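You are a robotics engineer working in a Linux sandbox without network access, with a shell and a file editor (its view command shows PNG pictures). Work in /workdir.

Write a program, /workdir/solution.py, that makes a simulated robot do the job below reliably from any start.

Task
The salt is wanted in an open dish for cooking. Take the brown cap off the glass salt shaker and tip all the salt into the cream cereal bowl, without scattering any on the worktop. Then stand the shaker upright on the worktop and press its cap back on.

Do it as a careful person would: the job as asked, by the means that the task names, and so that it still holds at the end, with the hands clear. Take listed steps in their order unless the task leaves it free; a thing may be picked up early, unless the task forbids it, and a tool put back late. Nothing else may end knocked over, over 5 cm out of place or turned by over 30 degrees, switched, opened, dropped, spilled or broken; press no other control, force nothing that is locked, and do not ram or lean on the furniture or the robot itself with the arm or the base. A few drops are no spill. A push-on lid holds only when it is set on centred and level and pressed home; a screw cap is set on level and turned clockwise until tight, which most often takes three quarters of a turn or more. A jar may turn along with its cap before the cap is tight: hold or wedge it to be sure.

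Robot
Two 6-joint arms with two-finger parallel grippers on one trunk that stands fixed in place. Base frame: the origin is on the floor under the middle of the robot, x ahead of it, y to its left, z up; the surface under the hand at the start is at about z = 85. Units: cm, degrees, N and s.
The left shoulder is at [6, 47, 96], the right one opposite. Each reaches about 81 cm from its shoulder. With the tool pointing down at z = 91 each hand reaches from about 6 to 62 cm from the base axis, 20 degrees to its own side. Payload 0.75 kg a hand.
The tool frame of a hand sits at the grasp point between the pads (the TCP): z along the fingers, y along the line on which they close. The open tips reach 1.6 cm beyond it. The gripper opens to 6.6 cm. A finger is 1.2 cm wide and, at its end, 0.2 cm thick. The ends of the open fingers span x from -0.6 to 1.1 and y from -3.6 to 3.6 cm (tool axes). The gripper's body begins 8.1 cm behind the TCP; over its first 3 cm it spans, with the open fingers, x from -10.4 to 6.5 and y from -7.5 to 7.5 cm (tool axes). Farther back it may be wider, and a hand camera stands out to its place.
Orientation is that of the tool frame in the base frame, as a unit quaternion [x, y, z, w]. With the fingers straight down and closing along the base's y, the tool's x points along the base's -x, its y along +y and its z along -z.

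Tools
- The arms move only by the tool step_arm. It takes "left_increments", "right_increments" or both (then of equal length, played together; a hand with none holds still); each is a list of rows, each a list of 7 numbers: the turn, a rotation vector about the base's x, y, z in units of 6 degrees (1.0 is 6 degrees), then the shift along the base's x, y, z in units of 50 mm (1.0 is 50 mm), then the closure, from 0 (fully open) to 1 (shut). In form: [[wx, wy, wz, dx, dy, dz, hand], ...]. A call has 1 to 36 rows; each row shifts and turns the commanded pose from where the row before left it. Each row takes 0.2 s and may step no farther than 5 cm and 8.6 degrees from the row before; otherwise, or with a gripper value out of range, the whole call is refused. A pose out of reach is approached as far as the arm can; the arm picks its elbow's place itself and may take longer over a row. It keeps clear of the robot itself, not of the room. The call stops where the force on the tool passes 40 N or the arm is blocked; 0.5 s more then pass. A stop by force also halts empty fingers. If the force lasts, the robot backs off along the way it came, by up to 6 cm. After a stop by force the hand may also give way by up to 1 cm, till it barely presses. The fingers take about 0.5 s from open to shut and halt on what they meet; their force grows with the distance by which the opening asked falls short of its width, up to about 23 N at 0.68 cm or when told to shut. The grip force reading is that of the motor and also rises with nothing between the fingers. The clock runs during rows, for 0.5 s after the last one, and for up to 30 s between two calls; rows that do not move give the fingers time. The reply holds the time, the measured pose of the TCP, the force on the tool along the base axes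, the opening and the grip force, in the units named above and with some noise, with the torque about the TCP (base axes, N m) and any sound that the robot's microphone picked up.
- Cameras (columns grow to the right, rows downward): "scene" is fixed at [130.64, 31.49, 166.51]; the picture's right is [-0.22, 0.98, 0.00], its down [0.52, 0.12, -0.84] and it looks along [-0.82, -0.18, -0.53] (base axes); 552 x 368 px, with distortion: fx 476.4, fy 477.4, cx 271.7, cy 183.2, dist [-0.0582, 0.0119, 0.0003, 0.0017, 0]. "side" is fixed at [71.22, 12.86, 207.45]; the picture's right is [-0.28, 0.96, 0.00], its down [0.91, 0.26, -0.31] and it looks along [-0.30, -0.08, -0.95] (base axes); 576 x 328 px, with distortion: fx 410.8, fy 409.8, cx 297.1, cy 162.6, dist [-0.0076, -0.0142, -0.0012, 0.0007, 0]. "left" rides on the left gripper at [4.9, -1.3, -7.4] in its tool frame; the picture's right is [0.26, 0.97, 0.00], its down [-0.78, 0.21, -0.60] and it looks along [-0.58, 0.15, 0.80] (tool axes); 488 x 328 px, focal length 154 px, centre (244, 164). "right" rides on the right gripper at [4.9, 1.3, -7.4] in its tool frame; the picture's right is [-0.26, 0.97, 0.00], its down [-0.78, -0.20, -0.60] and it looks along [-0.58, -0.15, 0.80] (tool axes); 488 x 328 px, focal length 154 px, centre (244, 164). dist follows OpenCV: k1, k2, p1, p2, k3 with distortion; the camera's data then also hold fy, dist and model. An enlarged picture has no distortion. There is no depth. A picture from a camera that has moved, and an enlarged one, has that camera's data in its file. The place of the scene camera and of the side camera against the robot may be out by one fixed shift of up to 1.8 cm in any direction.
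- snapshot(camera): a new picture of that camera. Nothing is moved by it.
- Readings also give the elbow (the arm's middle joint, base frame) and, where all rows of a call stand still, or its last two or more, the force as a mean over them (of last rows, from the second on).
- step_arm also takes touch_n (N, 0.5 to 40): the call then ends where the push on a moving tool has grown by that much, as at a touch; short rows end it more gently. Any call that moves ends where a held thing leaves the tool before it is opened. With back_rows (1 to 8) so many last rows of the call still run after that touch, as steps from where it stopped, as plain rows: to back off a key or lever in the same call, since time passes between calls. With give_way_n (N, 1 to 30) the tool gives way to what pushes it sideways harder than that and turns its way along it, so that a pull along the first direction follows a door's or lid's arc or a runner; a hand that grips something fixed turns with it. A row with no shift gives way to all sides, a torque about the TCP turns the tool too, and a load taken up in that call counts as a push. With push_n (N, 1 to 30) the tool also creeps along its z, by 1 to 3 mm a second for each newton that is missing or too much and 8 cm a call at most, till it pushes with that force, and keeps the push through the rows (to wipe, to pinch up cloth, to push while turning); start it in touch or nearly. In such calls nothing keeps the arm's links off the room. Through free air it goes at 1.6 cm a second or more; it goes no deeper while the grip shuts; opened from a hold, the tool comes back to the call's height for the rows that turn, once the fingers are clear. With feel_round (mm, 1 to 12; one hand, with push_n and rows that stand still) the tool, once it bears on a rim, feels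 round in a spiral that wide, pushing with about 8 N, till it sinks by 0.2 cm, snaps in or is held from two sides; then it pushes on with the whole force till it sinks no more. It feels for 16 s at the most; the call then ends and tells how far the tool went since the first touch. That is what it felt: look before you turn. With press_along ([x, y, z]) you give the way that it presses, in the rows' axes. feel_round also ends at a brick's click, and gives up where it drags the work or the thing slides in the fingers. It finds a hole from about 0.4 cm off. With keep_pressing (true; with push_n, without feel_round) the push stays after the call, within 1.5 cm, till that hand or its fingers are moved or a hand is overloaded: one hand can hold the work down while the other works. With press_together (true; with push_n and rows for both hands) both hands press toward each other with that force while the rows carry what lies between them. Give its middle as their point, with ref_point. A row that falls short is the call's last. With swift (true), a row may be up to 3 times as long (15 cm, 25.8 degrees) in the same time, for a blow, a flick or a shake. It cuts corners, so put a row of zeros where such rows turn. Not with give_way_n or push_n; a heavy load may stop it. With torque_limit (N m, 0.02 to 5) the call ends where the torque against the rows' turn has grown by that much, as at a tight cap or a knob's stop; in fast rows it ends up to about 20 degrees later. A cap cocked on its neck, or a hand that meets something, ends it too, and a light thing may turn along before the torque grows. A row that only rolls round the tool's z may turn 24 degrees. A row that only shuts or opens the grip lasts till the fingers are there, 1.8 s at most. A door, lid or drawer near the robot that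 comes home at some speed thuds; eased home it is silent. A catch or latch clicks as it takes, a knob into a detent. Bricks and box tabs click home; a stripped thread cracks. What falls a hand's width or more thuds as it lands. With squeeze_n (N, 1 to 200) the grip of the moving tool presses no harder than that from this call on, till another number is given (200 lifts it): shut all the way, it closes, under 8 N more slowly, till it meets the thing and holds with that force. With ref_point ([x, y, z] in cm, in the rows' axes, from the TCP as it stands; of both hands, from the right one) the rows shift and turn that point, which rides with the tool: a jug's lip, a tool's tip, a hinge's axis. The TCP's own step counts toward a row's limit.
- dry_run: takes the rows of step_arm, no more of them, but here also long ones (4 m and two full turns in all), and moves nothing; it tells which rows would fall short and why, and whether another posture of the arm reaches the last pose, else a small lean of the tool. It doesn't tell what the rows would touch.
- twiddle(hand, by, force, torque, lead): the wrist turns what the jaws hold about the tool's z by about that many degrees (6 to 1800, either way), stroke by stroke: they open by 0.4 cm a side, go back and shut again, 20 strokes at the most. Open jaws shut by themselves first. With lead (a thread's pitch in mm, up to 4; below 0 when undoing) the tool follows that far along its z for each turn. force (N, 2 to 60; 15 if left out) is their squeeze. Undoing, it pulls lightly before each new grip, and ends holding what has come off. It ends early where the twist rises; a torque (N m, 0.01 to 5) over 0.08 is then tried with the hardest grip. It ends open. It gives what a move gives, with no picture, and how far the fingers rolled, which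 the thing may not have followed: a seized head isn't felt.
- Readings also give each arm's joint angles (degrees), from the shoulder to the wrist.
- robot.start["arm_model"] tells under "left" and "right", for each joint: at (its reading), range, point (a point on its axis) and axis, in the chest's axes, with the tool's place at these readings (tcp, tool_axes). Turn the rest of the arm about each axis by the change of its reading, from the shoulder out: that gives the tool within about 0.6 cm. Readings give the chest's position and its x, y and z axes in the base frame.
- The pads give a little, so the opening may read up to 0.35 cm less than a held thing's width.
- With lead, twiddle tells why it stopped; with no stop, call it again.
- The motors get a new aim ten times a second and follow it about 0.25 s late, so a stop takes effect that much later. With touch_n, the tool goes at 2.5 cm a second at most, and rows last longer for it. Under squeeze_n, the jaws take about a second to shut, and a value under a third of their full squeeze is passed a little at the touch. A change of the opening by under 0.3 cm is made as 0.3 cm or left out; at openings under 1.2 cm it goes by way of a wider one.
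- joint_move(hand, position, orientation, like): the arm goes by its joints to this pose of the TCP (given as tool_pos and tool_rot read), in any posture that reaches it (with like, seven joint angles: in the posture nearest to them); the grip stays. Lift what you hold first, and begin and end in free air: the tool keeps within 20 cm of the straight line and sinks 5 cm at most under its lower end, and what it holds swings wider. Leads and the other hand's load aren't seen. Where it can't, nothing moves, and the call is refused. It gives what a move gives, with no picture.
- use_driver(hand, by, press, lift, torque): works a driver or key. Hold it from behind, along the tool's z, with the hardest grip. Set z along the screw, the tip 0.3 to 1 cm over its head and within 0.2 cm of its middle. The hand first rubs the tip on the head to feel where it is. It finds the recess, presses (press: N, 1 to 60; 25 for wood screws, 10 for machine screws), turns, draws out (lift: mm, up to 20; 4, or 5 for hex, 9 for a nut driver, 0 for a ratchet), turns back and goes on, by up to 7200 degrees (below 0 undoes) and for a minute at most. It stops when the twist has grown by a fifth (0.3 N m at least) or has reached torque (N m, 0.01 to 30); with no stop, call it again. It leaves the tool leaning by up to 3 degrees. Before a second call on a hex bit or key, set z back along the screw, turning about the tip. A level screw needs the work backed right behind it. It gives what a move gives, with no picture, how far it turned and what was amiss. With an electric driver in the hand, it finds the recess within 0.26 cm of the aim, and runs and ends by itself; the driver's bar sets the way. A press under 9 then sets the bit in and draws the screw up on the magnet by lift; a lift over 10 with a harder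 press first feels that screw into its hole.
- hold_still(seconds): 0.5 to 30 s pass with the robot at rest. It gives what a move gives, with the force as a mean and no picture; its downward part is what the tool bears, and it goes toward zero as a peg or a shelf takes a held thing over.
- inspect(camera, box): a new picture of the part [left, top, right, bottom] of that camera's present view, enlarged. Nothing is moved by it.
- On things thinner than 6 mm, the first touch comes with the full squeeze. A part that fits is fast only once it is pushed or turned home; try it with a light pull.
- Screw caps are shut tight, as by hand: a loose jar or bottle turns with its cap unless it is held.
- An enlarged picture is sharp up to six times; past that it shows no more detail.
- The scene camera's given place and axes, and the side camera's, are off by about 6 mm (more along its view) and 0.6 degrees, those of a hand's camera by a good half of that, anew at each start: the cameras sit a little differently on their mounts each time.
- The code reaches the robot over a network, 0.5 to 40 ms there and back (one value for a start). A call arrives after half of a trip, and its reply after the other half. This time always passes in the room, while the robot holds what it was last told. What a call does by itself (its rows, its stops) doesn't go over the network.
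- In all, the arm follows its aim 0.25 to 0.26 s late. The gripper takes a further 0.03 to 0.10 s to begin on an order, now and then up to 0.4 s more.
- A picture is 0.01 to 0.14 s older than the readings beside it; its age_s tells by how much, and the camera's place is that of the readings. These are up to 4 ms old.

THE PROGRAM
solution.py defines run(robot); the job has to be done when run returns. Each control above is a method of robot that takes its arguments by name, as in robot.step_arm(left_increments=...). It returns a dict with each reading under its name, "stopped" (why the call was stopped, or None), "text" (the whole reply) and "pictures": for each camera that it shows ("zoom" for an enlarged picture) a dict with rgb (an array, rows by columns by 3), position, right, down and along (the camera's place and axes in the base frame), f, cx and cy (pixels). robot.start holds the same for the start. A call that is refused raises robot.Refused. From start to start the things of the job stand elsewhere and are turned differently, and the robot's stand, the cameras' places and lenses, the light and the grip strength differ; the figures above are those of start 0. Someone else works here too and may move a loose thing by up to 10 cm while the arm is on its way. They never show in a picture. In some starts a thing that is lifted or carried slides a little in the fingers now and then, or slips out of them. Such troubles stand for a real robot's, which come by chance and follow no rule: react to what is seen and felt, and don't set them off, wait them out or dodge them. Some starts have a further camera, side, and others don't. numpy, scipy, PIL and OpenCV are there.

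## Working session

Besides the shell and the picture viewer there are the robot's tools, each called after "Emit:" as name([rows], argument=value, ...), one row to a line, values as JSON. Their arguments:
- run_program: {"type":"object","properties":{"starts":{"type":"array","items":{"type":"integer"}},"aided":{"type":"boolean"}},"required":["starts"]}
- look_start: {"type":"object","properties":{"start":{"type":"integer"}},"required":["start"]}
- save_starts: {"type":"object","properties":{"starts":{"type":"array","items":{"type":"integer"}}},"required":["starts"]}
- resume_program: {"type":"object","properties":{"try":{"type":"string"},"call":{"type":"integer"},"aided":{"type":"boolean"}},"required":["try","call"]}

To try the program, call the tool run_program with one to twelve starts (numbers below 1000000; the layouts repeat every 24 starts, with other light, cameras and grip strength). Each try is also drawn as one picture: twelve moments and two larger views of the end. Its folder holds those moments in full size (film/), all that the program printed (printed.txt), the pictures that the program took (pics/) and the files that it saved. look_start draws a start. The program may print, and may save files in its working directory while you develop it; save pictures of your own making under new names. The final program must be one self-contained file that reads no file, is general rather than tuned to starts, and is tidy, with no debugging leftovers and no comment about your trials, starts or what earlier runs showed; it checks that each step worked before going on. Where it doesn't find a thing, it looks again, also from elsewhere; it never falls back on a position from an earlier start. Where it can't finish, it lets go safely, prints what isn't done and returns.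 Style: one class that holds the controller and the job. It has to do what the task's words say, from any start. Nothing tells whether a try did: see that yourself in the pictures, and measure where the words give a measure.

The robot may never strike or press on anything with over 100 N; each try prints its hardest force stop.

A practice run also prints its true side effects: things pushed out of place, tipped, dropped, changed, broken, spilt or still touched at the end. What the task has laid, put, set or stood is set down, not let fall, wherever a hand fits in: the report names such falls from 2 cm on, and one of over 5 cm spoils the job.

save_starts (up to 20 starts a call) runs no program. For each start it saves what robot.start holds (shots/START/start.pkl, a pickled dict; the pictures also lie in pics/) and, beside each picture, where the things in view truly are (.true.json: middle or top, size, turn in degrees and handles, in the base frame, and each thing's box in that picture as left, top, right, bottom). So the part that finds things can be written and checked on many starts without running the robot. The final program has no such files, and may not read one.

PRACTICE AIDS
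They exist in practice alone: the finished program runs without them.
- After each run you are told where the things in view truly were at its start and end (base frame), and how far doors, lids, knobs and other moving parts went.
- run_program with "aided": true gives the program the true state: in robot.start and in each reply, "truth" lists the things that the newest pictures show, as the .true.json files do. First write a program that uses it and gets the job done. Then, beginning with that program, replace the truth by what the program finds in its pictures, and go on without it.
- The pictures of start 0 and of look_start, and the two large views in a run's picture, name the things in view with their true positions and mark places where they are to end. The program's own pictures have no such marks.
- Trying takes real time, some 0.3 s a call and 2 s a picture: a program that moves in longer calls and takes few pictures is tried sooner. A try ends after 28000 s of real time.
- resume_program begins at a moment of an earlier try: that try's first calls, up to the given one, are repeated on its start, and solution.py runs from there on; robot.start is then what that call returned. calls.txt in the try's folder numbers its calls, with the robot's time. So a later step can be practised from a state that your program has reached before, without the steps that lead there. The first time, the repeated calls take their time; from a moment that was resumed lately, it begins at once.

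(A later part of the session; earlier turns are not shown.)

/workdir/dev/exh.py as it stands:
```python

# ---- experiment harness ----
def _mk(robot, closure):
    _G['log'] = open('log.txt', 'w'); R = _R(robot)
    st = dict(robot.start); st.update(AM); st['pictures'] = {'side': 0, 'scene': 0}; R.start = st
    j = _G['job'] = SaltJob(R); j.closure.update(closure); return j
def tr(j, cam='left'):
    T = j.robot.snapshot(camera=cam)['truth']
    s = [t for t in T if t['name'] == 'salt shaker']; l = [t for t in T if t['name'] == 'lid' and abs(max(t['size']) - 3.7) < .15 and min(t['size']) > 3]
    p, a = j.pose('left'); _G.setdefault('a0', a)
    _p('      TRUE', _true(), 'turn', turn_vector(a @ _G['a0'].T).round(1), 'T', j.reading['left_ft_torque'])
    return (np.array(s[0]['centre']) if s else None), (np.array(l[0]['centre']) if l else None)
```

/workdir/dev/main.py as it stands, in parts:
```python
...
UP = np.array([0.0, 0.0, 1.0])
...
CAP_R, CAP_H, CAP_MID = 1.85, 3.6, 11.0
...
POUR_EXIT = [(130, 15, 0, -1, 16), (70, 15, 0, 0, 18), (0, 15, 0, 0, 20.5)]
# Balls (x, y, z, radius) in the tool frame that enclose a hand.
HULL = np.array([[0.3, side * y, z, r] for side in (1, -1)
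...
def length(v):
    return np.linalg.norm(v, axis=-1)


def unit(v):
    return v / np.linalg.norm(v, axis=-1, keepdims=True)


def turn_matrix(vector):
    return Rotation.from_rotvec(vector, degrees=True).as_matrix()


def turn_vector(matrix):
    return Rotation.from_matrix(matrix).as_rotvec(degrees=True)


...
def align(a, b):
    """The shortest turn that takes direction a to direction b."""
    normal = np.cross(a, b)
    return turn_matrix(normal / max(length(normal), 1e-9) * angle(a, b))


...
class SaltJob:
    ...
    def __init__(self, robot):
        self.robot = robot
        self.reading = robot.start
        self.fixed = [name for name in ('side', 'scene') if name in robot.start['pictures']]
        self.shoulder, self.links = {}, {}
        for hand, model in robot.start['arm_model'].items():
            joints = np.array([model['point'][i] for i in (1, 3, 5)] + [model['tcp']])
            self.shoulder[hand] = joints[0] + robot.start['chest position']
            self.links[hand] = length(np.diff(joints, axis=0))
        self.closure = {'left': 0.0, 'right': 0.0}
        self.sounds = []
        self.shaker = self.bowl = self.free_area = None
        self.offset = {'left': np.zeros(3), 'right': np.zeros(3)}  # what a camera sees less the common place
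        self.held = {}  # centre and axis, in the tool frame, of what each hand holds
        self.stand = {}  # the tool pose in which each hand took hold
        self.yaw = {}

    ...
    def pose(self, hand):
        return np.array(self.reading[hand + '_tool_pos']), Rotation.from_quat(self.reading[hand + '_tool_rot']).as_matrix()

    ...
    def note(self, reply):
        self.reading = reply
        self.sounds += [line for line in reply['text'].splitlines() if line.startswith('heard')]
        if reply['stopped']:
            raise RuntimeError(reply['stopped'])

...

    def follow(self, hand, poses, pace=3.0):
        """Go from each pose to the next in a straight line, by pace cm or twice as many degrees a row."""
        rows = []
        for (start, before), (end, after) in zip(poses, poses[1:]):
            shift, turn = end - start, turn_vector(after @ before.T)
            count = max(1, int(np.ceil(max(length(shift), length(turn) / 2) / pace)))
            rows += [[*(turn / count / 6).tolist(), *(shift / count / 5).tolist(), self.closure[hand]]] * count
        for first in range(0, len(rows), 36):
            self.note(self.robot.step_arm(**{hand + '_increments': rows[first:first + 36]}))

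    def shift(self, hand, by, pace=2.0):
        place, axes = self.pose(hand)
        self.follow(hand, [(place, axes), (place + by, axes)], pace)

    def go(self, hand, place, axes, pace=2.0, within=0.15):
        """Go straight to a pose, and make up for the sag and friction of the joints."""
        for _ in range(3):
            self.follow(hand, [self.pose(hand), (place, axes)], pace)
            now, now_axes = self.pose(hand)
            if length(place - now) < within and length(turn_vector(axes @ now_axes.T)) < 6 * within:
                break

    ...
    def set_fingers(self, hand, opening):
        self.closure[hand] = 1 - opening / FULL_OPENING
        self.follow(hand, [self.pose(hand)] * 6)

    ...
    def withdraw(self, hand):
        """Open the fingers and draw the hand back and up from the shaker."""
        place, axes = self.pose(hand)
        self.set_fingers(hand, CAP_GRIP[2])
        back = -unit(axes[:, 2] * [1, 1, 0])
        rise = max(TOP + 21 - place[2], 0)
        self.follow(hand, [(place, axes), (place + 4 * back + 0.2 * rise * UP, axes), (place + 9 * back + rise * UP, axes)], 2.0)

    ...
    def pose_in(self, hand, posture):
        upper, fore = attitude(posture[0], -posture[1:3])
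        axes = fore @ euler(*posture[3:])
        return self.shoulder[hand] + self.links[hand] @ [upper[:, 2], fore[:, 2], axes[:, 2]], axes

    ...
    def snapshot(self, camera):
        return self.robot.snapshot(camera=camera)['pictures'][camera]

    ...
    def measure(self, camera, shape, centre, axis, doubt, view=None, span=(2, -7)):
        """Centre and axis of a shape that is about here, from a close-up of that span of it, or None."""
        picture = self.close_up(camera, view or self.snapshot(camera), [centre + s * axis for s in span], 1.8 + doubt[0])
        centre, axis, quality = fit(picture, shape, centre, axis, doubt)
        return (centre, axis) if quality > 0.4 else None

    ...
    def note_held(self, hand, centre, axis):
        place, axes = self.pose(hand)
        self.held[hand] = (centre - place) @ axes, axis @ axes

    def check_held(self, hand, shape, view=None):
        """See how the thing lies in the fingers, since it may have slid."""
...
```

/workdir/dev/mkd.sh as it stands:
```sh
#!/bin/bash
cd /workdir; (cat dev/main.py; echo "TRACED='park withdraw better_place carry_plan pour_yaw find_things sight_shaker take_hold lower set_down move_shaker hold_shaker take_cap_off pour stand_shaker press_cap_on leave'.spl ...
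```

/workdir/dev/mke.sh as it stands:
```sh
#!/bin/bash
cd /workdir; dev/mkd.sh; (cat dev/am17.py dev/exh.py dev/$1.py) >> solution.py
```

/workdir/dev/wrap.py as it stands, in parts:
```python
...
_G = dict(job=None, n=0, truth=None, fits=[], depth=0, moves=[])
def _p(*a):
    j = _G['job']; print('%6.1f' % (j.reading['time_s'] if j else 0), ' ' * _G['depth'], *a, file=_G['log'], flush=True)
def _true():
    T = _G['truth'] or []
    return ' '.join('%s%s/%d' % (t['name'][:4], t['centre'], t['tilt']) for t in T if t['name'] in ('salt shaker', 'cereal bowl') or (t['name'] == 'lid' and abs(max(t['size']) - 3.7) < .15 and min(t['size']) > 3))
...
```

```bash
cd /workdir && grep " J " runs/019_start0/log.txt | cut -c9-200
```

```text
J 0 0.60 [ 0.31  0.04  0.08  0.08  0.06 -0.13] [ 0.02 -0.02  0.07  0.02  0.04 -0.04] [ 0.    0.07 -0.1  -0.07 -0.09  0.1 ]
J 0 0.20 [ 0.26  0.04 -0.02  0.02  0.02  0.05] [ 0.02  0.01  0.05  0.02  0.04 -0.04] [ 0.02  0.05 -0.06 -0.07 -0.06  0.09]
J 0 0.20 [ 0.19  0.03  0.3  -0.06  0.21 -0.01] [ 0.02 -0.09  0.22  0.06  0.15  0.01] [-0.01  0.06 -0.04  0.08 -0.06 -0.01]
J 0 -0.20 [ 0.01  0.05 -0.08 -0.07 -0.08  0.1 ] [-0.01  0.02 -0.03 -0.   -0.01  0.01] [-0.01  0.02 -0.02  0.   -0.   -0.  ]
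J 0 -0.20 [-0.1   0.07 -0.18 -0.04 -0.14  0.06] [-0.01 -0.07  0.15  0.05  0.15 -0.06] [-0.02  0.01  0.    0.   -0.01 -0.02]
J 0 -0.20 [-0.12  0.   -0.02 -0.04 -0.02 -0.  ] [-0.09  0.02 -0.01  0.14 -0.06 -0.1 ] [-0.03  0.05 -0.07 -0.01 -0.03  0.  ]
J 0 -0.20 [-0.12  0.03 -0.1  -0.06 -0.09  0.11] [-0.05 -0.09  0.23  0.07  0.19 -0.19] [-0.02  0.13 -0.18  0.   -0.18  0.11]
J 0 -0.20 [-0.21 -0.01  0.04 -0.03  0.09  0.03] [ 0.02  0.02 -0.08 -0.16 -0.02  0.12] [-0.01  0.03 -0.01  0.    0.   -0.02]
J 0 -0.20 [-0.09 -0.04  0.07  0.03  0.06 -0.04] [-0.05  0.04 -0.07 -0.01 -0.06  0.  ] [-0.01  0.02 -0.03 -0.   -0.01  0.01]
J 0 0.20 [ 0.    0.    0.01  0.    0.01 -0.02] [-0.02  0.06 -0.09 -0.01 -0.03  0.02] [ 0.01  0.02 -0.01  0.    0.01 -0.  ]
J 0 0.20 [ 0.04  0.11 -0.11  0.05 -0.15  0.01] [ 0.03 -0.14  0.24 -0.02  0.26 -0.08] [-0.01  0.04 -0.02  0.02 -0.14  0.06]
J 0 0.20 [ 0.21 -0.03  0.08  0.04  0.3  -0.12] [ 0.03  0.03 -0.22  0.01 -0.2   0.08] [ 0.01  0.01 -0.02 -0.    0.    0.01]
J 1 1.50 [ 0.    0.72 -0.03 -0.02 -0.02  0.03] [-0.    0.05 -0.    0.   -0.02  0.06] [ 0.01  0.06 -0.02  0.04 -0.07 -0.06]
J 1 0.50 [ 0.04  0.37  0.13 -0.07  0.15 -0.04] [ 0.01  0.03  0.03  0.02  0.03 -0.05] [-0.01  0.07 -0.02 -0.05 -0.06  0.02]
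J 1 0.50 [-0.    0.24  0.25  0.07  0.13 -0.1 ] [ 0.02 -0.01  0.09 -0.07  0.02  0.08] [ 0.    0.01  0.05  0.02  0.03 -0.06]
J 1 -0.50 [ 0.02  0.04  0.11 -0.02  0.01 -0.07] [ 0.01 -0.03  0.09 -0.02  0.08  0.04] [-0.01  0.13 -0.18 -0.1  -0.2  -0.02]
J 1 -0.50 [-0.   -0.05  0.16  0.09  0.12 -0.17] [ 0.    0.01  0.03  0.01  0.01 -0.03] [ 0.01  0.02 -0.01  0.    0.01 -0.  ]
J 1 -0.50 [-0.01  0.04 -0.05  0.03 -0.07  0.51] [ 0.01  0.01 -0.11 -0.13 -0.06 -0.04] [ 0.   -0.08  0.18  0.14  0.15 -0.12]
J 1 -0.50 [ 0.01 -0.   -0.16 -0.03 -0.2   0.23] [0. 0. 0. 0. 0. 0.] [-0.01  0.06 -0.12 -0.03 -0.11 -0.08]
J 1 -0.50 [ 0.02 -0.32  0.11 -0.01  0.15 -0.24] [-0.01 -0.02 -0.01 -0.01 -0.02  0.02] [ 0.01 -0.02  0.03  0.    0.01 -0.01]
J 1 -0.50 [ 0.   -0.17 -0.19 -0.03 -0.07  0.28] [-0.01 -0.04  0.02  0.05  0.02  0.06] [-0.04 -0.04  0.03  0.06  0.04 -0.07]
J 1 0.50 [ 0.    0.02 -0.08 -0.02 -0.02 -0.25] [ 0.    0.08 -0.16 -0.04 -0.12  0.25] [-0.01 -0.09  0.18  0.14  0.14 -0.12]
J 1 0.50 [ 0.03  0.01 -0.09 -0.15  0.02  0.04] [ 0.01  0.04 -0.09 -0.01 -0.01  0.05] [-0.02  0.05 -0.09  0.02 -0.08 -0.06]
J 1 0.50 [ 0.03 -0.12  0.26  0.3   0.21 -0.2 ] [ 0.02  0.05 -0.14 -0.17 -0.08  0.2 ] [ 0.    0.    0.01  0.    0.01 -0.02]
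J 2 1.20 [-0.    0.02  0.84  0.08  0.08 -0.1 ] [ 0.02 -0.    0.02 -0.14  0.01  0.05] [-0.01  0.03 -0.    0.09 -0.06 -0.02]
J 2 0.40 [ 0.02 -0.05  0.68 -0.19  0.13 -0.05] [-0.04  0.1   0.05  0.04 -0.19  0.08] [ 0.01  0.02  0.01  0.01  0.02 -0.02]
J 2 0.40 [ 0.02  0.04  0.25 -0.05 -0.01 -0.13] [ 0.01 -0.03  0.09 -0.02  0.08  0.04] [-0.02 -0.05  0.13  0.08  0.05 -0.05]
J 2 -0.40 [ 0.01  0.02 -0.08 -0.11 -0.04  0.21] [ 0.    0.    0.01  0.    0.01 -0.02] [0. 0. 0. 0. 0. 0.]
J 2 -0.40 [-0.02  0.05 -0.03  0.09 -0.07 -0.31] [0. 0. 0. 0. 0. 0.] [-0.01  0.02 -0.03 -0.   -0.01  0.01]
J 2 -0.40 [ 0.02 -0.02 -0.37  0.04  0.09  0.07] [ 0.01 -0.04  0.03 -0.04  0.06  0.1 ] [-0.01  0.02 -0.03 -0.   -0.01  0.01]
J 2 -0.40 [-0.    0.05 -0.1   0.02 -0.07 -0.04] [ 0.01 -0.07  0.   -0.04  0.12 -0.  ] [ 0.    0.03 -0.07 -0.01 -0.01  0.04]
J 2 -0.40 [-0.02  0.01 -0.67  0.06 -0.03  0.16] [-0.01  0.02 -0.05 -0.01 -0.02  0.03] [-0.    0.04 -0.13 -0.08 -0.08  0.05]
J 2 -0.40 [ 0.   -0.09 -0.64  0.08 -0.09 -0.16] [ 0.   -0.   -0.01 -0.   -0.01  0.02] [-0.01  0.02 -0.02  0.   -0.   -0.01]
J 2 0.40 [ 0.02  0.07  0.04 -0.12  0.02 -0.28] [ 0.01 -0.01  0.07  0.02  0.03 -0.06] [-0.01 -0.01  0.05  0.01  0.01 -0.04]
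J 2 0.40 [-0.04  0.07 -0.03  0.04 -0.08  0.16] [ 0.01 -0.01  0.07  0.02  0.03 -0.06] [ 0.01  0.02  0.   -0.06 -0.06  0.04]
J 2 0.40 [ 0.01 -0.08  0.61  0.08  0.15 -0.13] [-0.01  0.07 -0.1  -0.02 -0.1   0.19] [-0.01 -0.01  0.05  0.01  0.01 -0.04]
J 3 1.20 [ 0.01 -0.09  0.25  0.97  0.11 -0.06] [-0.01  0.1  -0.18  0.09 -0.15 -0.01] [ 0.01 -0.04  0.05 -0.03  0.06  0.09]
J 3 0.40 [ 0.02  0.06 -0.08  0.26 -0.05  0.14] [ 0.   -0.01  0.05  0.06  0.05  0.01] [ 0.01  0.03 -0.06 -0.06 -0.04 -0.01]
J 3 0.40 [-0.02  0.04 -0.06  0.3  -0.1   0.22] [ 0.01 -0.08  0.18  0.45  0.11 -0.2 ] [-0.01  0.04 -0.02  0.04 -0.05 -0.12]
J 3 -0.40 [ 0.01  0.02 -0.04 -0.24 -0.    0.13] [ 0.02 -0.05  0.11 -0.02  0.09  0.05] [ 0.    0.    0.01  0.    0.01 -0.02]
J 3 -0.40 [-0.01 -0.02  0.14 -0.33  0.12 -0.13] [ 0.01  0.09 -0.19 -0.14 -0.15  0.11] [ 0.01 -0.03  0.07 -0.02  0.08  0.06]
J 3 -0.40 [-0.04  0.06 -0.06 -0.29 -0.11 -0.15] [ 0.01 -0.09  0.19 -0.09  0.16 -0.01] [-0.   -0.03  0.07  0.01  0.01 -0.04]
J 3 -0.40 [ 0.    0.    0.01  0.    0.01 -0.02] [ 0.    0.    0.01  0.    0.01 -0.02] [-0.02  0.01  0.    0.   -0.01 -0.02]
J 3 -0.40 [ 0.03  0.05 -0.1  -0.52  0.01  0.16] [-0.01 -0.01  0.05  0.01  0.01 -0.04] [-0.01  0.11 -0.16 -0.04 -0.16  0.02]
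J 3 -0.40 [ 0.02 -0.1   0.15 -0.57 -0.12 -0.  ] [-0.01  0.02 -0.05 -0.01 -0.02  0.03] [-0.02  0.11 -0.17  0.05 -0.19 -0.07]
J 3 0.40 [ 0.02 -0.15  0.26  0.03  0.28 -0.04] [ 0.   -0.   -0.01 -0.   -0.01  0.02] [-0.01  0.02 -0.03 -0.   -0.01  0.01]
J 3 0.40 [ 0.01  0.02 -0.02  0.55 -0.01  0.01] [ 0.01  0.01 -0.05 -0.01 -0.01  0.04] [-0.04  0.06 -0.01  0.18 -0.08 -0.1 ]
J 3 0.40 [ 0.   -0.   -0.01 -0.   -0.01  0.02] [0. 0. 0. 0. 0. 0.] [ 0.01  0.01 -0.04 -0.01 -0.    0.03]
J 4 0.90 [ 0.   -0.01 -0.02  0.31  0.85  0.04] [-0.    0.05 -0.07 -0.01 -0.01  0.02] [0. 0. 0. 0. 0. 0.]
J 4 0.30 [ 0.02 -0.03  0.   -0.11  0.38  0.06] [-0.02 -0.02  0.09  0.13  0.13 -0.1 ] [0. 0. 0. 0. 0. 0.]
J 4 0.30 [ 0.    0.1  -0.26 -0.15 -0.18  0.17] [0. 0. 0. 0. 0. 0.] [-0.01 -0.07  0.17  0.14  0.14 -0.12]
J 4 -0.30 [ 0.01  0.01 -0.02 -0.    0.    0.01] [0. 0. 0. 0. 0. 0.] [ 0.01  0.09 -0.2  -0.14 -0.15  0.13]
J 4 -0.30 [-0.01 -0.11  0.48  0.05  0.16 -0.15] [-0.   -0.02  0.1   0.02  0.03 -0.07] [-0.    0.12 -0.2  -0.05 -0.21  0.11]
J 4 -0.30 [-0.01 -0.02  0.03 -0.01 -0.27  0.04] [0. 0. 0. 0. 0. 0.] [0. 0. 0. 0. 0. 0.]
J 4 -0.30 [ 0.01 -0.01 -0.01 -0.01 -0.22 -0.02] [ 0.   -0.   -0.01 -0.   -0.01  0.02] [-0.03  0.08 -0.09  0.11 -0.14 -0.08]
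J 4 -0.30 [ 0.   -0.03  0.09  0.07 -0.16 -0.06] [ 0.01 -0.02  0.02 -0.    0.    0.01] [ 0.01  0.01 -0.05 -0.01 -0.01  0.04]
J 4 -0.30 [ 0.01  0.05 -0.14 -0.1  -0.19  0.02] [ 0.01 -0.02  0.05  0.01  0.02 -0.03] [ 0.01 -0.04  0.05 -0.03  0.06  0.09]
J 4 0.30 [-0.04 -0.04  0.06  0.   -0.25 -0.08] [ 0.   -0.   -0.01 -0.   -0.01  0.02] [-0.01 -0.01  0.03  0.06  0.03  0.02]
J 4 0.30 [ 0.05  0.03 -0.1  -0.21  0.45  0.1 ] [0. 0. 0. 0. 0. 0.] [-0.01 -0.01  0.04  0.01  0.   -0.03]
J 4 0.30 [-0.02  0.03  0.02  0.15 -0.02 -0.  ] [-0.01  0.    0.    0.05 -0.01 -0.21] [-0.01  0.02 -0.03 -0.   -0.01  0.01]
```

```bash
cd /workdir && python - <<'E'
s=open('dev/main.py').read()
old=s[s.index("    def follow(self"):s.index("    def shift(self")]
new='''    def follow(self, hand, poses, pace=2.5):
        """Go from each pose to the next in a straight line, by pace cm or twice as many degrees a row.

        The three big joints stick, so the command leads each by its play in the way that it moves."""
        path = poses[:1]
        for (start, before), (end, after) in zip(poses, poses[1:]):
            turn = turn_vector(after @ before.T)
            count = max(1, int(np.ceil(max(length(end - start), length(turn) / 2) / pace)))
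            path += [(start + (end - start) * s, turn_matrix(turn * s) @ before) for s in np.arange(1, count + 1) / count]
        postures = np.array([self.posture(hand, *pose) for pose in path])
        steps = np.diff(postures @ BIG_JOINTS, axis=0)
        lead, aims = self.lead[hand], [self.pose_in(hand, postures[0])]
        for posture, step in zip(postures[1:], steps):
            lead = np.clip(lead + 8 * step, -PLAY, PLAY)
            aims.append(self.pose_in(hand, posture + (lead - self.lead[hand]) @ JOINT_EFFECT))
        rows = []
        for (start, before), (end, after) in zip(aims, aims[1:]):
            shift, turn = end - start, turn_vector(after @ before.T)
            count = max(1, int(np.ceil(max(length(shift) / 4.8, length(turn) / 8.4))))
            rows += [[*(turn / count / 6).tolist(), *(shift / count / 5).tolist(), self.closure[hand]]] * count
        for first in range(0, len(rows), 36):
            self.note(self.robot.step_arm(**{hand + '_increments': rows[first:first + 36]}))
        missed = (self.posture(hand, *self.pose(hand)) - postures[-1]) @ BIG_JOINTS
        self.lead[hand] = np.clip(lead + np.sign(steps[-1].round(3)) * np.abs(missed), -PLAY, PLAY)

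'''
s=s.replace(old,new)
s=s.replace("# Balls (x, y, z","""# Base, shoulder and elbow: how they follow from a posture, what they do to it, and their play.
BIG_JOINTS = np.array([[1, 0, 0, 0, 0, 0], [0, 1, 0, 0, 0, 0], [0, -1, 1, 0, 0, 0]]).T
JOINT_EFFECT = np.array([[1, 0, 0, 0, 0, 0], [0, 1, 1, 0, 0, 0], [0, 0, 1, 0, 0, 0]])
PLAY = np.array([0.12, 0.85, 0.3])
# Balls (x, y, z""")
s=s.replace("        self.sounds = []\n","        self.lead = {'left': np.zeros(3), 'right': np.zeros(3)}\n        self.sounds = []\n",1)
open('dev/main.py','w').write(s)
E
cat > dev/e6.py <<'E'
def run(robot):
    global PLAY
    j = _mk(robot, dict(left=1, right=1 - 4.8 / 6.6)); h = 'left'
    j.shift(h, 4 * UP); p0, a0 = j.pose(h)
    for play in ([0.12, 0.85, 0.3], [0.15, 1.05, 0.38], [0, 0, 0]):
        PLAY = np.array(play); j.lead[h] = np.clip(j.lead[h], -PLAY, PLAY)
        j.shift(h, 2 * UP + [1, 1, 0]); j.go(h, p0, a0)
        rng = np.random.default_rng(1); E = []
        for n in range(14):
            t = p0 + rng.standard_normal(3) * (0.2 if n % 2 else 0.6); e = []
            for i in range(3):
                j.follow(h, [j.pose(h), (t, a0)]); e += [length(j.pose(h)[0] - t), length(turn_vector(j.pose(h)[1] @ a0.T))]
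            E.append(e)
        _p('RES', play, np.sqrt(np.mean(np.square(E), 0)), np.max(E, 0))
E
dev/mke.sh e6
```

```text
(no output)
```

Emit:
resume_program(try="013_start0", call=172)

```text
start 0: the program ran to its end; ended at 256 s after 136 calls; force stops 0; side effects: salt shaker/cap is still touched; picture: runs/020_start0/film.png
truly, at the start (base frame, cm): salt shaker middle [50.5, -4.8, 90.2], turned 1.0 degrees; cereal bowl middle [42.5, -18.7, 88.4], turned -103.0 degrees; middle worktop top [60.0, -11.0, 85.0], turned -90.0 degrees; lid middle [50.5, -4.8, 96.0], turned 1.0 degrees; right ring button middle [39.0, 44.0, 85.7], slid to -0.0 (shut 0.0, open 0.2); right minus key middle [39.0, 39.8, 85.7], slid to -0.0 (shut 0.0, open 0.2); right plus key middle [39.0, 35.6, 85.7], slid to -0.0 (shut 0.0, open 0.2); left plus key middle [39.0, 67.6, 85.7], slid to -0.0 (shut 0.0, open 0.2); left minus key middle [39.0, 71.8, 85.7], slid to -0.0 (shut 0.0, open 0.2); left ring button middle [39.0, 76.0, 85.7], slid to -0.0 (shut 0.0, open 0.2); lid middle [39.5, 88.4, 106.8], turned -18.0 degrees
truly, at the end (base frame, cm): salt shaker middle [42.6, 2.0, 90.2], turned -3.0 degrees; cereal bowl middle [42.5, -18.7, 88.4], turned -103.0 degrees; middle worktop top [60.0, -11.0, 85.0], turned -90.0 degrees; lid middle [42.9, 1.7, 102.2], turned -4.0 degrees; right plus key middle [39.0, 35.6, 85.7], slid to -0.0 (shut 0.0, open 0.2); right minus key middle [39.0, 39.8, 85.7], slid to -0.0 (shut 0.0, open 0.2); right ring button middle [39.0, 44.0, 85.7], slid to -0.0 (shut 0.0, open 0.2)
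truly, parts that move: right ring button slides from 0 (shut) to 2 (open) mm: -0 at the start, -0 to -0 on the way, -0 at the end; right minus key slides from 0 (shut) to 2 (open) mm: -0 at the start, -0 to -0 on the way, -0 at the end; right plus key slides from 0 (shut) to 2 (open) mm: -0 at the start, -0 to -0 on the way, -0 at the end; left plus key slides from 0 (shut) to 2 (open) mm: -0 at the start, -0 to -0 on the way, -0 at the end; left minus key slides from 0 (shut) to 2 (open) mm: -0 at the start, -0 to -0 on the way, -0 at the end; left ring button slides from 0 (shut) to 2 (open) mm: -0 at the start, -0 to -0 on the way, -0 at the end
```

```bash
cd /workdir && grep -E "RES|Err" runs/020_start0/log.txt runs/020_start0/printed.txt | cut -c1-200
```

```text
runs/020_start0/log.txt: 189.0  RES [0.12, 0.85, 0.3] [0.46 0.65 0.22 0.34 0.21 0.42] [0.76 1.01 0.45 0.51 0.43 0.77]
runs/020_start0/log.txt: 222.3  RES [0.15, 1.05, 0.38] [0.23 0.61 0.14 0.42 0.22 0.44] [0.55 1.09 0.25 0.64 0.46 0.74]
runs/020_start0/log.txt: 255.6  RES [0, 0, 0] [0.79 0.84 0.43 0.45 0.27 0.42] [1.91 2.12 1.15 1.   0.72 0.9 ]
```

```bash
cd /workdir && sed -i 's/^PLAY = .*/PLAY = np.array([0.15, 1.0, 0.36])/' dev/main.py && cat > dev/e7.py <<'E'
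def run(robot):
    j = _mk(robot, dict(left=1, right=1 - 4.8 / 6.6)); h = 'left'
    try:
        j.withdraw('right')
        j.note_held(h, j.pose(h)[0] + [-0.25, -0.15, -0.45], UP)
        a0 = j.pose(h)[1]; u = unit(a0[:, 2] * [1, 1, 0]); v = np.cross(UP, u)
        mouth, axis = np.array([42.5, 1.88, 95.66]), unit(np.array([-0.01, 0, 1]))
        j.go(h, j.pose(h)[0] + 1.5 * UP, a0)
        def pose(tilt, e, hh, err):
            c, own = j.held[h]
            axes = turn_matrix(tilt * v) @ align(a0 @ own, axis) @ a0
            return mouth + (e + err[0]) * u + err[1] * v + (hh + err[2]) * axis - axes @ (c - CAP_H / 2 * own), axes
        for err in ERRS:
            j.check_held(h, cap_shape)
            j.go(h, *pose(TILT, .5, 1.6, (0, 0, 0)), within=0.2)
            view = j.snapshot(h); j.check_held(h, cap_shape, view)
            mouth = j.measure(h, open_shape, mouth, axis, (0.5, 0.5, 1.5), view, (0.5, -2.5))[0]
            _p('TRIAL', err); tr(j)
            for w in WAY:
                j.follow(h, [j.pose(h), pose(*w, err)], 0.4)
                _p('   WAY', w, 'miss', (j.pose(h)[0] - pose(*w, err)[0]) @ np.c_[u, v, UP]); s, l = tr(j)
            _p('RESULT', err, l - s)
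            j.go(h, j.pose(h)[0] + 2.5 * UP, a0, 0.6, 0.4)
    except Exception: _p(_tb.format_exc())
    _pk.dump(_G['fits'], open('fits.pkl', 'wb'))
TILT = 18
WAY = [(18, .5, 0.8), (18, 0.45, 0.2), (18, -0.2, 0.0), (9, -0.2, -0.3), (0, -0.1, -0.6)]
ERRS = [(0, 0, 0), (0, .25, 0), (0, -.25, 0), (.25, 0, 0), (-.25, 0, 0), (0, 0, .2), (0, 0, -.2), (-.2, .2, -.15), (.2, -.3, .15)]
E
dev/mke.sh e7
```

```text
(no output)
```

Emit:
resume_program(try="013_start0", call=172, aided=true)

```text
start 0: the program ran to its end; ended at 282 s after 184 calls; force stops 0; side effects: salt shaker/cap is still touched; picture: runs/021_start0/film.png
truly, at the start (base frame, cm): salt shaker middle [50.5, -4.8, 90.2], turned 1.0 degrees; cereal bowl middle [42.5, -18.7, 88.4], turned -103.0 degrees; middle worktop top [60.0, -11.0, 85.0], turned -90.0 degrees; lid middle [50.5, -4.8, 96.0], turned 1.0 degrees; right ring button middle [39.0, 44.0, 85.7], slid to -0.0 (shut 0.0, open 0.2); right minus key middle [39.0, 39.8, 85.7], slid to -0.0 (shut 0.0, open 0.2); right plus key middle [39.0, 35.6, 85.7], slid to -0.0 (shut 0.0, open 0.2); left plus key middle [39.0, 67.6, 85.7], slid to -0.0 (shut 0.0, open 0.2); left minus key middle [39.0, 71.8, 85.7], slid to -0.0 (shut 0.0, open 0.2); left ring button middle [39.0, 76.0, 85.7], slid to -0.0 (shut 0.0, open 0.2); lid middle [39.5, 88.4, 106.8], turned -18.0 degrees
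truly, at the end (base frame, cm): salt shaker middle [42.7, 3.3, 90.2], turned -3.0 degrees; cereal bowl middle [42.5, -18.7, 88.4], turned -103.0 degrees; middle worktop top [60.0, -11.0, 85.0], turned -90.0 degrees; lid middle [42.6, 2.9, 99.4], turned -5.0 degrees; right plus key middle [39.0, 35.6, 85.7], slid to -0.0 (shut 0.0, open 0.2); right minus key middle [39.0, 39.8, 85.7], slid to -0.0 (shut 0.0, open 0.2); right ring button middle [39.0, 44.0, 85.7], slid to -0.0 (shut 0.0, open 0.2)
truly, parts that move: right ring button slides from 0 (shut) to 2 (open) mm: -0 at the start, -0 to -0 on the way, -0 at the end; right minus key slides from 0 (shut) to 2 (open) mm: -0 at the start, -0 to -0 on the way, -0 at the end; right plus key slides from 0 (shut) to 2 (open) mm: -0 at the start, -0 to -0 on the way, -0 at the end; left plus key slides from 0 (shut) to 2 (open) mm: -0 at the start, -0 to -0 on the way, -0 at the end; left minus key slides from 0 (shut) to 2 (open) mm: -0 at the start, -0 to -0 on the way, -0 at the end; left ring button slides from 0 (shut) to 2 (open) mm: -0 at the start, -0 to -0 on the way, -0 at the end
```

```bash
cd /workdir && cat > dev/short.sh <<'E'
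#!/bin/bash
sed -E 's/cere\[[^]]*\]\/[0-9]+ //; s/ turn .*//; s/ q \[[^]]*\]//; s/  +/ /g' $1
E
chmod +x dev/short.sh; dev/short.sh runs/021_start0/log.txt | awk '/TRIAL/{n++} n>=1&&n<=2' | cut -c1-150; grep -E "RESULT|Err|heard" runs/021_start0/log.txt
```

```text
 162.1 TRIAL (0, 0, 0)
 162.1 TRUE salt[42.6, 2.0, 90.2]/0 lid[42.3, 1.0, 98.6]/18
 162.1 #13 step l n=2 [42.12 0.94 98.51] F [ 8. -6. 5.] w 3.52
 163.3 WAY (18, 0.5, 0.8) miss [-0.05 -0.14 -0.05]
 163.3 TRUE salt[42.6, 2.0, 90.2]/0 lid[42.1, 1.1, 97.8]/19
 163.3 #15 step l n=2 [42.22 0.98 97.83] F [ 4. -3. 7.] w 3.52
 164.2 WAY (18, 0.45, 0.2) miss [-0.07 -0.06 -0.13]
 164.2 TRUE salt[42.6, 2.0, 90.2]/0 lid[42.2, 1.1, 97.1]/19
 164.2 #17 step l n=2 [42.4 1.5 97.66] F [ 22. -16. 1.] w 3.52
 165.2 WAY (18, -0.2, 0.0) miss [ 0.03 -0.07 -0.1 ]
 165.2 TRUE salt[42.7, 2.4, 90.2]/0 lid[42.4, 1.6, 96.9]/19
 165.2 #19 step l n=12 [42.7 1.85 97.77] F [ 17. -12. 3.] w 3.52
 168.1 WAY (9, -0.2, -0.3) miss [-0.06 0.08 0.27]
 168.1 TRUE salt[42.8, 2.4, 90.2]/0 lid[42.6, 1.8, 97.0]/10
 168.1 #21 step l n=12 [42.8 2.03 97.9 ] F [ 3. -3. 6.] w 3.52
 171.0 WAY (0, -0.1, -0.6) miss [-0.01 0.11 0.71]
 171.0 TRUE salt[42.8, 2.3, 90.2]/0 lid[42.6, 1.9, 97.2]/1
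 171.0 RESULT (0, 0, 0) [-0.2 -0.4 7. ]
 171.0 #23 step l n=5 [ 42.84 2.01 100.01] F [-2. 0. -7.] w 3.52
 172.6 #25 FIT3 cap_shape [42.61 1.8 99.59] [-0.3 -0.4] d [ 0.02 -0.02 -0.02] q 0.63 | salt[42.8, 2.3, 90.2]/0 lid[42.7, 1.9, 99.3]/1
 172.6 #26 step l n=5 [41.99 0.94 99.58] F [-15. 13. -3.] w 3.52
 174.2 #27 step l n=1 [41.99 0.91 99.23] F [ 5. -2. 6.] w 3.52
 175.0 #28 step l n=1 [42.24 0.9 99.35] F [-18. 13. -4.] w 3.52
 175.7 #30 FIT4 cap_shape [42.04 0.82 98.9 ] [ -6.4 -15.8] d [-0.02 -0.01 0.04] q 0.55 | salt[42.8, 2.3, 90.2]/0 lid[42.2, 1.0, 98.6]/19
 175.7 #31 FIT5 open_shape [42.61 2.09 95.6 ] [-0.7 -0.1] d [0.19 0.32 0.01] q 0.78 | salt[42.8, 2.3, 90.2]/0 lid[42.2, 1.0, 98.6]/19
 175.7 TRIAL (0, 0.25, 0)
 175.7 TRUE salt[42.8, 2.3, 90.2]/0 lid[42.2, 1.0, 98.6]/19
 175.7 #33 step l n=3 [42.77 1. 98.73] F [-21. 15. -4.] w 3.52
 177.2 WAY (18, 0.5, 0.8) miss [0.04 0.14 0.17]
 177.2 TRUE salt[42.8, 2.3, 90.2]/0 lid[42.7, 1.1, 98.0]/19
 177.2 #35 step l n=2 [42.58 1.29 97.91] F [ 5. -3. 6.] w 3.52
 178.1 WAY (18, 0.45, 0.2) miss [-0.11 -0.14 -0.05]
 178.1 TRUE salt[42.8, 2.3, 90.2]/0 lid[42.5, 1.4, 97.2]/20
 178.1 #37 step l n=2 [42.85 1.63 97.69] F [ 17. -14. 1.] w 3.52
 179.0 WAY (18, -0.2, 0.0) miss [ 0.13 -0.01 -0.07]
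 179.0 TRUE salt[43.0, 2.4, 90.2]/0 lid[42.8, 1.7, 97.0]/20
 179.0 #39 step l n=12 [43.01 2.26 97.18] F [ 22. -15. 0.] w 3.52
 182.0 WAY (9, -0.2, -0.3) miss [-0.18 -0.08 -0.32]
 182.0 TRUE salt[43.0, 2.5, 90.2]/0 lid[42.9, 2.3, 96.4]/11
 182.0 #41 step l n=12 [43.22 2.24 97.92] F [-1. -2. 4.] w 3.52
 184.9 WAY (0, -0.1, -0.6) miss [0.02 0.13 0.74]
 184.9 TRUE salt[43.1, 2.3, 90.2]/0 lid[43.0, 2.1, 97.2]/1
 184.9 RESULT (0, 0.25, 0) [-0.1 -0.2 7. ]
 184.9 #43 step l n=5 [ 43.23 2.16 100.03] F [-3. 1. -9.] w 3.52
 186.4 #45 FIT6 cap_shape [42.99 1.94 99.62] [-0.9 -0.1] d [-0. -0.01 -0.03] q 0.65 | salt[43.1, 2.3, 90.2]/0 lid[43.1, 2.0, 99.3]/1
 186.4 #46 step l n=5 [42.22 1.2 99.76] F [-20. 16. -5.] w 3.52
 188.1 #47 step l n=1 [42.32 1.28 99.61] F [ 7. -4. 4.] w 3.52
 188.8 #48 step l n=1 [42.47 1.18 99.25] F [ 15. -11. 4.] w 3.52
 189.5 #50 FIT7 cap_shape [42.28 1.06 98.78] [ -6.6 -15.8] d [ 0. -0.04 0.01] q 0.55 | salt[43.1, 2.3, 90.2]/0 lid[42.4, 1.3, 98.5]/19
 189.5 #51 FIT8 open_shape [42.87 1.97 95.59] [-0.9 0.3] d [ 0.26 -0.12 -0. ] q 0.76 | salt[43.1, 2.3, 90.2]/0 lid[42.4, 1.3, 98.5]/19
 171.0  RESULT (0, 0, 0) [-0.2 -0.4  7. ]
 184.9  RESULT (0, 0.25, 0) [-0.1 -0.2  7. ]
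 198.5  RESULT (0, -0.25, 0) [-0.2 -0.5  7. ]
 212.4  RESULT (0.25, 0, 0) [-0.2 -0.2  7. ]
 226.8  RESULT (-0.25, 0, 0) [ 0.  -0.2  7. ]
 240.2  RESULT (0, 0, 0.2) [-0.1 -0.1  7.2]
 253.5  RESULT (0, 0, -0.2) [-0.1  0.   6.3]
 267.4  RESULT (-0.2, 0.2, -0.15) [0.  0.  6.4]
 280.9  RESULT (0.2, -0.3, 0.15) [-0.2 -0.4  7.1]
```

```bash
cd /workdir && cat > dev/e8.py <<'E'
def run(robot):
    j = _mk(robot, dict(left=1, right=1 - 4.8 / 6.6)); h = 'left'
    try:
        j.set_fingers('right', 0)
        j.note_held(h, j.pose(h)[0] + [-0.25, -0.15, -0.45], UP)
        a0 = j.pose(h)[1]; f = unit(a0[:, 2] * [1, 1, 0])
        mouth, axis = np.array([42.5, 1.88, 95.66]), unit(np.array([-0.01, 0, 1]))
        j.go(h, j.pose(h)[0] + 1.5 * UP, a0)
        def pose(tilt, e, hh, err):
            c, own = j.held[h]
            axes = turn_matrix(tilt * v) @ align(a0 @ own, axis) @ a0
            return mouth + (e + err[0]) * u + err[1] * v + (hh + err[2]) * axis - axes @ (c - CAP_H / 2 * own), axes
        for az in AZ:
          u = turn_matrix(az * UP) @ f; v = np.cross(UP, u)
          for err in ERRS:
            j.check_held(h, cap_shape)
            j.go(h, *pose(TILT, .5, 1.4, (0, 0, 0)), within=0.3)
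            view = j.snapshot(h); j.check_held(h, cap_shape, view)
            mouth = j.measure(h, open_shape, mouth, axis, (0.5, 0.5, 1.5), view, (0.5, -2.5))[0]
            _p('TRIAL', az, err); tr(j)
            j.go(h, *pose(*WAY[0], err), within=0.2); tr(j)
            for w0, w in zip(WAY, WAY[1:]):
                (p0, a1), (p1, a2) = pose(*w0, err), pose(*w, err); p, a = j.pose(h)
                j.follow(h, [(p, a), (p + p1 - p0, a2)], 0.3)
                _p('   WAY', w, 'miss', (j.pose(h)[0] - pose(*w, err)[0]) @ np.c_[u, v, UP]); s, l = tr(j)
            _p('RESULT', az, err, l - s, _true())
            j.go(h, j.pose(h)[0] + 2.5 * UP, j.pose(h)[1], 0.6, 0.4)
    except Exception: _p(_tb.format_exc())
    _pk.dump(_G['fits'], open('fits.pkl', 'wb'))
TILT = 12
AZ = [90, 0]
WAY = [(12, .5, 0.7), (12, 0.5, -0.1), (12, 0.2, -0.25), (12, -0.1, -0.45), (12, -0.4, -0.7)]
ERRS = [(0, 0, 0), (0, .25, 0), (0, -.25, 0), (.25, 0, 0), (-.25, 0, 0), (-.2, .2, -.15), (.2, -.3, .15)]
E
dev/mke.sh e8
```

```text
(no output)
```

Emit:
resume_program(try="013_start0", call=172, aided=true)

```text
start 0: the program ran to its end; ended at 292 s after 291 calls; force stops 0; side effects: salt shaker is still touched; salt shaker/cap is still touched; picture: runs/022_start0/film.png
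truly, at the start (base frame, cm): salt shaker middle [50.5, -4.8, 90.2], turned 1.0 degrees; cereal bowl middle [42.5, -18.7, 88.4], turned -103.0 degrees; middle worktop top [60.0, -11.0, 85.0], turned -90.0 degrees; lid middle [50.5, -4.8, 96.0], turned 1.0 degrees; right ring button middle [39.0, 44.0, 85.7], slid to -0.0 (shut 0.0, open 0.2); right minus key middle [39.0, 39.8, 85.7], slid to -0.0 (shut 0.0, open 0.2); right plus key middle [39.0, 35.6, 85.7], slid to -0.0 (shut 0.0, open 0.2); left plus key middle [39.0, 67.6, 85.7], slid to -0.0 (shut 0.0, open 0.2); left minus key middle [39.0, 71.8, 85.7], slid to -0.0 (shut 0.0, open 0.2); left ring button middle [39.0, 76.0, 85.7], slid to -0.0 (shut 0.0, open 0.2); lid middle [39.5, 88.4, 106.8], turned -18.0 degrees
truly, at the end (base frame, cm): salt shaker middle [42.6, 2.0, 90.2], turned -3.0 degrees; cereal bowl middle [42.5, -18.7, 88.4], turned -103.0 degrees; middle worktop top [60.0, -11.0, 85.0], turned -90.0 degrees; lid middle [42.1, 1.4, 99.5], turned -3.0 degrees; right plus key middle [39.0, 35.6, 85.7], slid to -0.0 (shut 0.0, open 0.2); right minus key middle [39.0, 39.8, 85.7], slid to -0.0 (shut 0.0, open 0.2); right ring button middle [39.0, 44.0, 85.7], slid to -0.0 (shut 0.0, open 0.2)
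truly, parts that move: right ring button slides from 0 (shut) to 2 (open) mm: -0 at the start, -0 to -0 on the way, -0 at the end; right minus key slides from 0 (shut) to 2 (open) mm: -0 at the start, -0 to -0 on the way, -0 at the end; right plus key slides from 0 (shut) to 2 (open) mm: -0 at the start, -0 to -0 on the way, -0 at the end; left plus key slides from 0 (shut) to 2 (open) mm: -0 at the start, -0 to -0 on the way, -0 at the end; left minus key slides from 0 (shut) to 2 (open) mm: -0 at the start, -0 to -0 on the way, -0 at the end; left ring button slides from 0 (shut) to 2 (open) mm: -0 at the start, -0 to -0 on the way, -0 at the end
```

```bash
cd /workdir && dev/short.sh runs/022_start0/log.txt | grep -v FIT | awk '/TRIAL/{n++} n==1||n==2||n==8' | cut -c1-150; dev/short.sh runs/022_start0/log.txt | grep -E "RESULT|Err|heard"
```

```text
 159.5 TRIAL 90 (0, 0, 0)
 159.5 TRUE salt[42.7, 1.9, 90.2]/0 lid[43.3, 1.5, 98.5]/12
 159.5 #12 step l n=1 [43.8 1.56 98.69] F [-20. 12. -1.] w 3.52
 160.6 #13 step l n=1 [43.63 1.49 98.52] F [-13. 8. 0.] w 3.52
 161.5 TRUE salt[42.7, 1.9, 90.2]/0 lid[43.4, 1.4, 97.8]/12
 161.5 #15 step l n=3 [43.52 1.56 97.78] F [ 6. -2. 6.] w 3.52
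 162.6 WAY (12, 0.5, -0.1) miss [-0.16 -0.07 0.06]
 162.6 TRUE salt[42.7, 1.9, 90.2]/0 lid[43.3, 1.5, 97.1]/12
 162.6 #17 step l n=2 [43.3 1.73 97.51] F [ 22. -13. -2.] w 3.52
 163.6 WAY (12, 0.2, -0.25) miss [-0.13 0.01 -0.06]
 163.6 TRUE salt[42.6, 1.9, 90.2]/0 lid[43.0, 1.6, 96.9]/13
 163.6 #19 step l n=2 [43.09 1.83 97.1 ] F [ 24. -13. -3.] w 3.52
 164.5 WAY (12, -0.1, -0.45) miss [-0.06 0.03 -0.27]
 164.5 TRUE salt[42.6, 1.9, 90.2]/0 lid[42.8, 1.7, 96.5]/13
 164.5 #21 step l n=2 [43.03 1.85 97.12] F [ 18. -12. -1.] w 3.52
 165.4 WAY (12, -0.4, -0.7) miss [ 0.17 0.03 -0. ]
 165.4 TRUE salt[42.6, 1.9, 90.2]/0 lid[42.8, 1.8, 96.5]/12
 165.4 RESULT 90 (0, 0, 0) [ 0.2 -0.1 6.3] salt[42.6, 1.9, 90.2]/0 lid[42.8, 1.8, 96.5]/12
 165.4 #23 step l n=5 [43.01 1.71 99.22] F [-1. 1. -9.] w 3.52
 167.0 #24 step l n=1 [43.01 1.8 99.72] F [ 15. -10. -4.] w 3.52
 167.7 #27 step l n=1 [43.46 1.72 99.73] F [-2. 3. 4.] w 3.52
 168.5 #28 step l n=1 [43.57 1.54 98.94] F [-18. 14. -0.] w 3.52
 169.2 TRIAL 90 (0, 0.25, 0)
 169.2 TRUE salt[42.5, 2.0, 90.2]/0 lid[43.3, 1.4, 98.3]/12
 169.2 #33 step l n=1 [43.81 1.98 98.37] F [ 5. -3. 4.] w 3.52
 170.3 #34 step l n=1 [43.74 1.99 98.39] F [12. -7. -2.] w 3.52
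 171.0 TRUE salt[42.5, 2.0, 90.2]/0 lid[43.5, 1.9, 97.7]/12
 171.0 #36 step l n=3 [43.55 2.03 97.9 ] F [-3. 3. 4.] w 3.52
 172.1 WAY (12, 0.5, -0.1) miss [-0.14 0.03 0.18]
 172.1 TRUE salt[42.6, 2.0, 90.2]/0 lid[43.3, 1.9, 97.2]/12
 172.1 #38 step l n=2 [43.41 2.08 97.77] F [ 22. -14. -2.] w 3.52
 173.1 WAY (12, 0.2, -0.25) miss [0.01 0.03 0.2 ]
 173.1 TRUE salt[42.6, 2.0, 90.2]/0 lid[43.1, 1.9, 97.1]/12
 173.1 #40 step l n=2 [43.05 2.14 97.75] F [ 20. -12. -3.] w 3.52
 174.0 WAY (12, -0.1, -0.45) miss [-0.05 -0.04 0.38]
 174.0 TRUE salt[42.4, 2.0, 90.2]/0 lid[42.8, 2.0, 97.1]/12
 174.0 #42 step l n=2 [42.9 2.2 97.34] F [ 23. -14. -2.] w 3.52
 174.9 WAY (12, -0.4, -0.7) miss [ 0.09 -0.04 0.22]
 174.9 TRUE salt[42.4, 2.1, 90.2]/0 lid[42.6, 2.1, 96.7]/12
 174.9 RESULT 90 (0, 0.25, 0) [0.2 0. 6.5] salt[42.4, 2.1, 90.2]/0 lid[42.6, 2.1, 96.7]/12
 174.9 #44 step l n=5 [42.9 2.1 99.37] F [-1. 1. -8.] w 3.52
 176.5 #45 step l n=1 [42.91 2.17 99.85] F [ 18. -12. -4.] w 3.52
 177.2 #48 step l n=1 [43.34 1.87 99.54] F [-17. 12. -0.] w 3.52
 178.1 #49 step l n=1 [43.68 1.62 99.2 ] F [-19. 12. -1.] w 3.52
 226.5 TRIAL 0 (0, 0, 0)
 226.5 TRUE salt[42.5, 2.0, 90.2]/0 lid[42.2, 1.1, 98.5]/13
 226.5 #156 step l n=1 [42.26 1.42 98.06] F [ 6. -4. 0.] w 3.52
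 227.5 #157 step l n=1 [42.41 1.18 98.65] F [-14. 8. -4.] w 3.52
 228.2 TRUE salt[42.5, 2.0, 90.2]/0 lid[42.3, 1.1, 98.0]/13
 228.2 #159 step l n=3 [42.44 1.09 98.6 ] F [-18. 12. -1.] w 3.52
 229.4 WAY (12, 0.5, -0.1) miss [0.11 0.11 0.88]
 229.4 TRUE salt[42.6, 2.0, 90.2]/0 lid[42.3, 1.0, 97.9]/12
 229.4 #161 step l n=2 [42.43 1.35 98.57] F [-19. 12. -1.] w 3.52
 230.3 WAY (12, 0.2, -0.25) miss [0.17 0.01 1. ]
 230.3 TRUE salt[42.6, 2.0, 90.2]/0 lid[42.3, 1.2, 97.9]/12
 230.3 #163 step l n=2 [42.55 1.61 98.4 ] F [ 1. -1. -3.] w 3.52
 231.2 WAY (12, -0.1, -0.45) miss [0.19 0.03 1.03]
 231.2 TRUE salt[42.6, 2.0, 90.2]/0 lid[42.4, 1.5, 97.7]/13
 231.2 #165 step l n=2 [42.53 1.79 97.98] F [ 18. -15. 1.] w 3.52
 232.2 WAY (12, -0.4, -0.7) miss [ 0.33 -0.06 0.86]
 232.2 TRUE salt[42.6, 2.0, 90.2]/0 lid[42.4, 1.7, 97.3]/13
 232.2 RESULT 0 (0, 0, 0) [-0.2 -0.3 7.1] salt[42.6, 2.0, 90.2]/0 lid[42.4, 1.7, 97.3]/13
 232.2 #167 step l n=5 [42.85 1.78 99.8 ] F [-2. -0. -9.] w 3.52
 233.7 #168 step l n=2 [ 42.55 1.74 100.54] F [-1. 0. -8.] w 3.52
 234.7 #171 step l n=1 [42.11 1.49 99.68] F [ 4. -2. 5.] w 3.52
 235.5 #172 step l n=1 [42.3 1.29 99.25] F [-7. 7. 2.] w 3.52
 165.4 RESULT 90 (0, 0, 0) [ 0.2 -0.1 6.3] salt[42.6, 1.9, 90.2]/0 lid[42.8, 1.8, 96.5]/12
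 174.9 RESULT 90 (0, 0.25, 0) [0.2 0. 6.5] salt[42.4, 2.1, 90.2]/0 lid[42.6, 2.1, 96.7]/12
 183.8 RESULT 90 (0, -0.25, 0) [ 0.3 -0.3 7. ] salt[42.4, 2.1, 90.2]/0 lid[42.7, 1.8, 97.2]/11
 193.7 RESULT 90 (0.25, 0, 0) [ 0.5 -0.2 6.9] salt[42.5, 2.0, 90.2]/0 lid[43.0, 1.8, 97.1]/11
 204.3 RESULT 90 (-0.25, 0, 0) [ 0.2 -0.2 7.2] salt[42.3, 2.2, 90.2]/0 lid[42.5, 2.0, 97.4]/12
 212.7 RESULT 90 (-0.2, 0.2, -0.15) [0.2 0. 6.2] salt[42.3, 2.2, 90.2]/0 lid[42.5, 2.2, 96.4]/12
 221.5 RESULT 90 (0.2, -0.3, 0.15) [ 0.5 -0.5 7. ] salt[42.5, 2.1, 90.2]/0 lid[43.0, 1.6, 97.2]/12
 232.2 RESULT 0 (0, 0, 0) [-0.2 -0.3 7.1] salt[42.6, 2.0, 90.2]/0 lid[42.4, 1.7, 97.3]/13
 241.3 RESULT 0 (0, 0.25, 0) [-0.3 -0.7 6.8] salt[42.6, 2.0, 90.2]/0 lid[42.3, 1.3, 97.0]/12
 250.5 RESULT 0 (0, -0.25, 0) [-0.4 -0.5 6.9] salt[42.6, 2.0, 90.2]/0 lid[42.2, 1.5, 97.1]/13
 259.7 RESULT 0 (0.25, 0, 0) [-0.4 -0.9 6.8] salt[42.5, 2.0, 90.2]/0 lid[42.1, 1.1, 97.0]/13
 269.2 RESULT 0 (-0.25, 0, 0) [-0.1 -0.3 6.3] salt[42.5, 2.1, 90.2]/0 lid[42.4, 1.8, 96.5]/13
 279.7 RESULT 0 (-0.2, 0.2, -0.15) [-0.1 -0.2 6.4] salt[42.6, 2.0, 90.2]/0 lid[42.5, 1.8, 96.6]/13
 289.4 RESULT 0 (0.2, -0.3, 0.15) [-0.4 -0.6 6.9] salt[42.5, 2.0, 90.2]/0 lid[42.1, 1.4, 97.1]/13
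```

```bash
cd /workdir && cat > dev/e6.py <<'E'
def run(robot):
    j = _mk(robot, dict(left=1, right=1 - 4.8 / 6.6)); h = 'left'
    j.shift(h, 4 * UP); p0, a0 = j.pose(h)
    Q = lambda p: j.posture(h, *p) @ BIG_JOINTS
    j.shift(h, 2 * UP + [1, 1, 0]); j.go(h, p0, a0)
    rng = np.random.default_rng(1); E = []
    for n in range(12):
        t = p0 + rng.standard_normal(3) * (0.2 if n % 2 else 0.6); e = []
        for i in range(3):
            q0 = Q(j.pose(h)); l0 = j.lead[h].copy(); r0 = np.array(j.reading['left_joint angles'])[[0, 1, 3]] * -1
            j.follow(h, [j.pose(h), (t, a0)]); e += [length(j.pose(h)[0] - t), length(turn_vector(j.pose(h)[1] @ a0.T))]
            d = Q((t, a0)) - q0; cmd = d + np.clip(l0 + 8 * d, -PLAY, PLAY) - l0
            _p('RES', 'want', d, 'cmd', cmd, 'got', Q(j.pose(h)) - q0, -np.array(j.reading['left_joint angles'])[[0, 1, 3]] - r0, 'lead', j.lead[h], 'err %.2f' % e[-2])
E
dev/mke.sh e6
```

```text
(no output)
```

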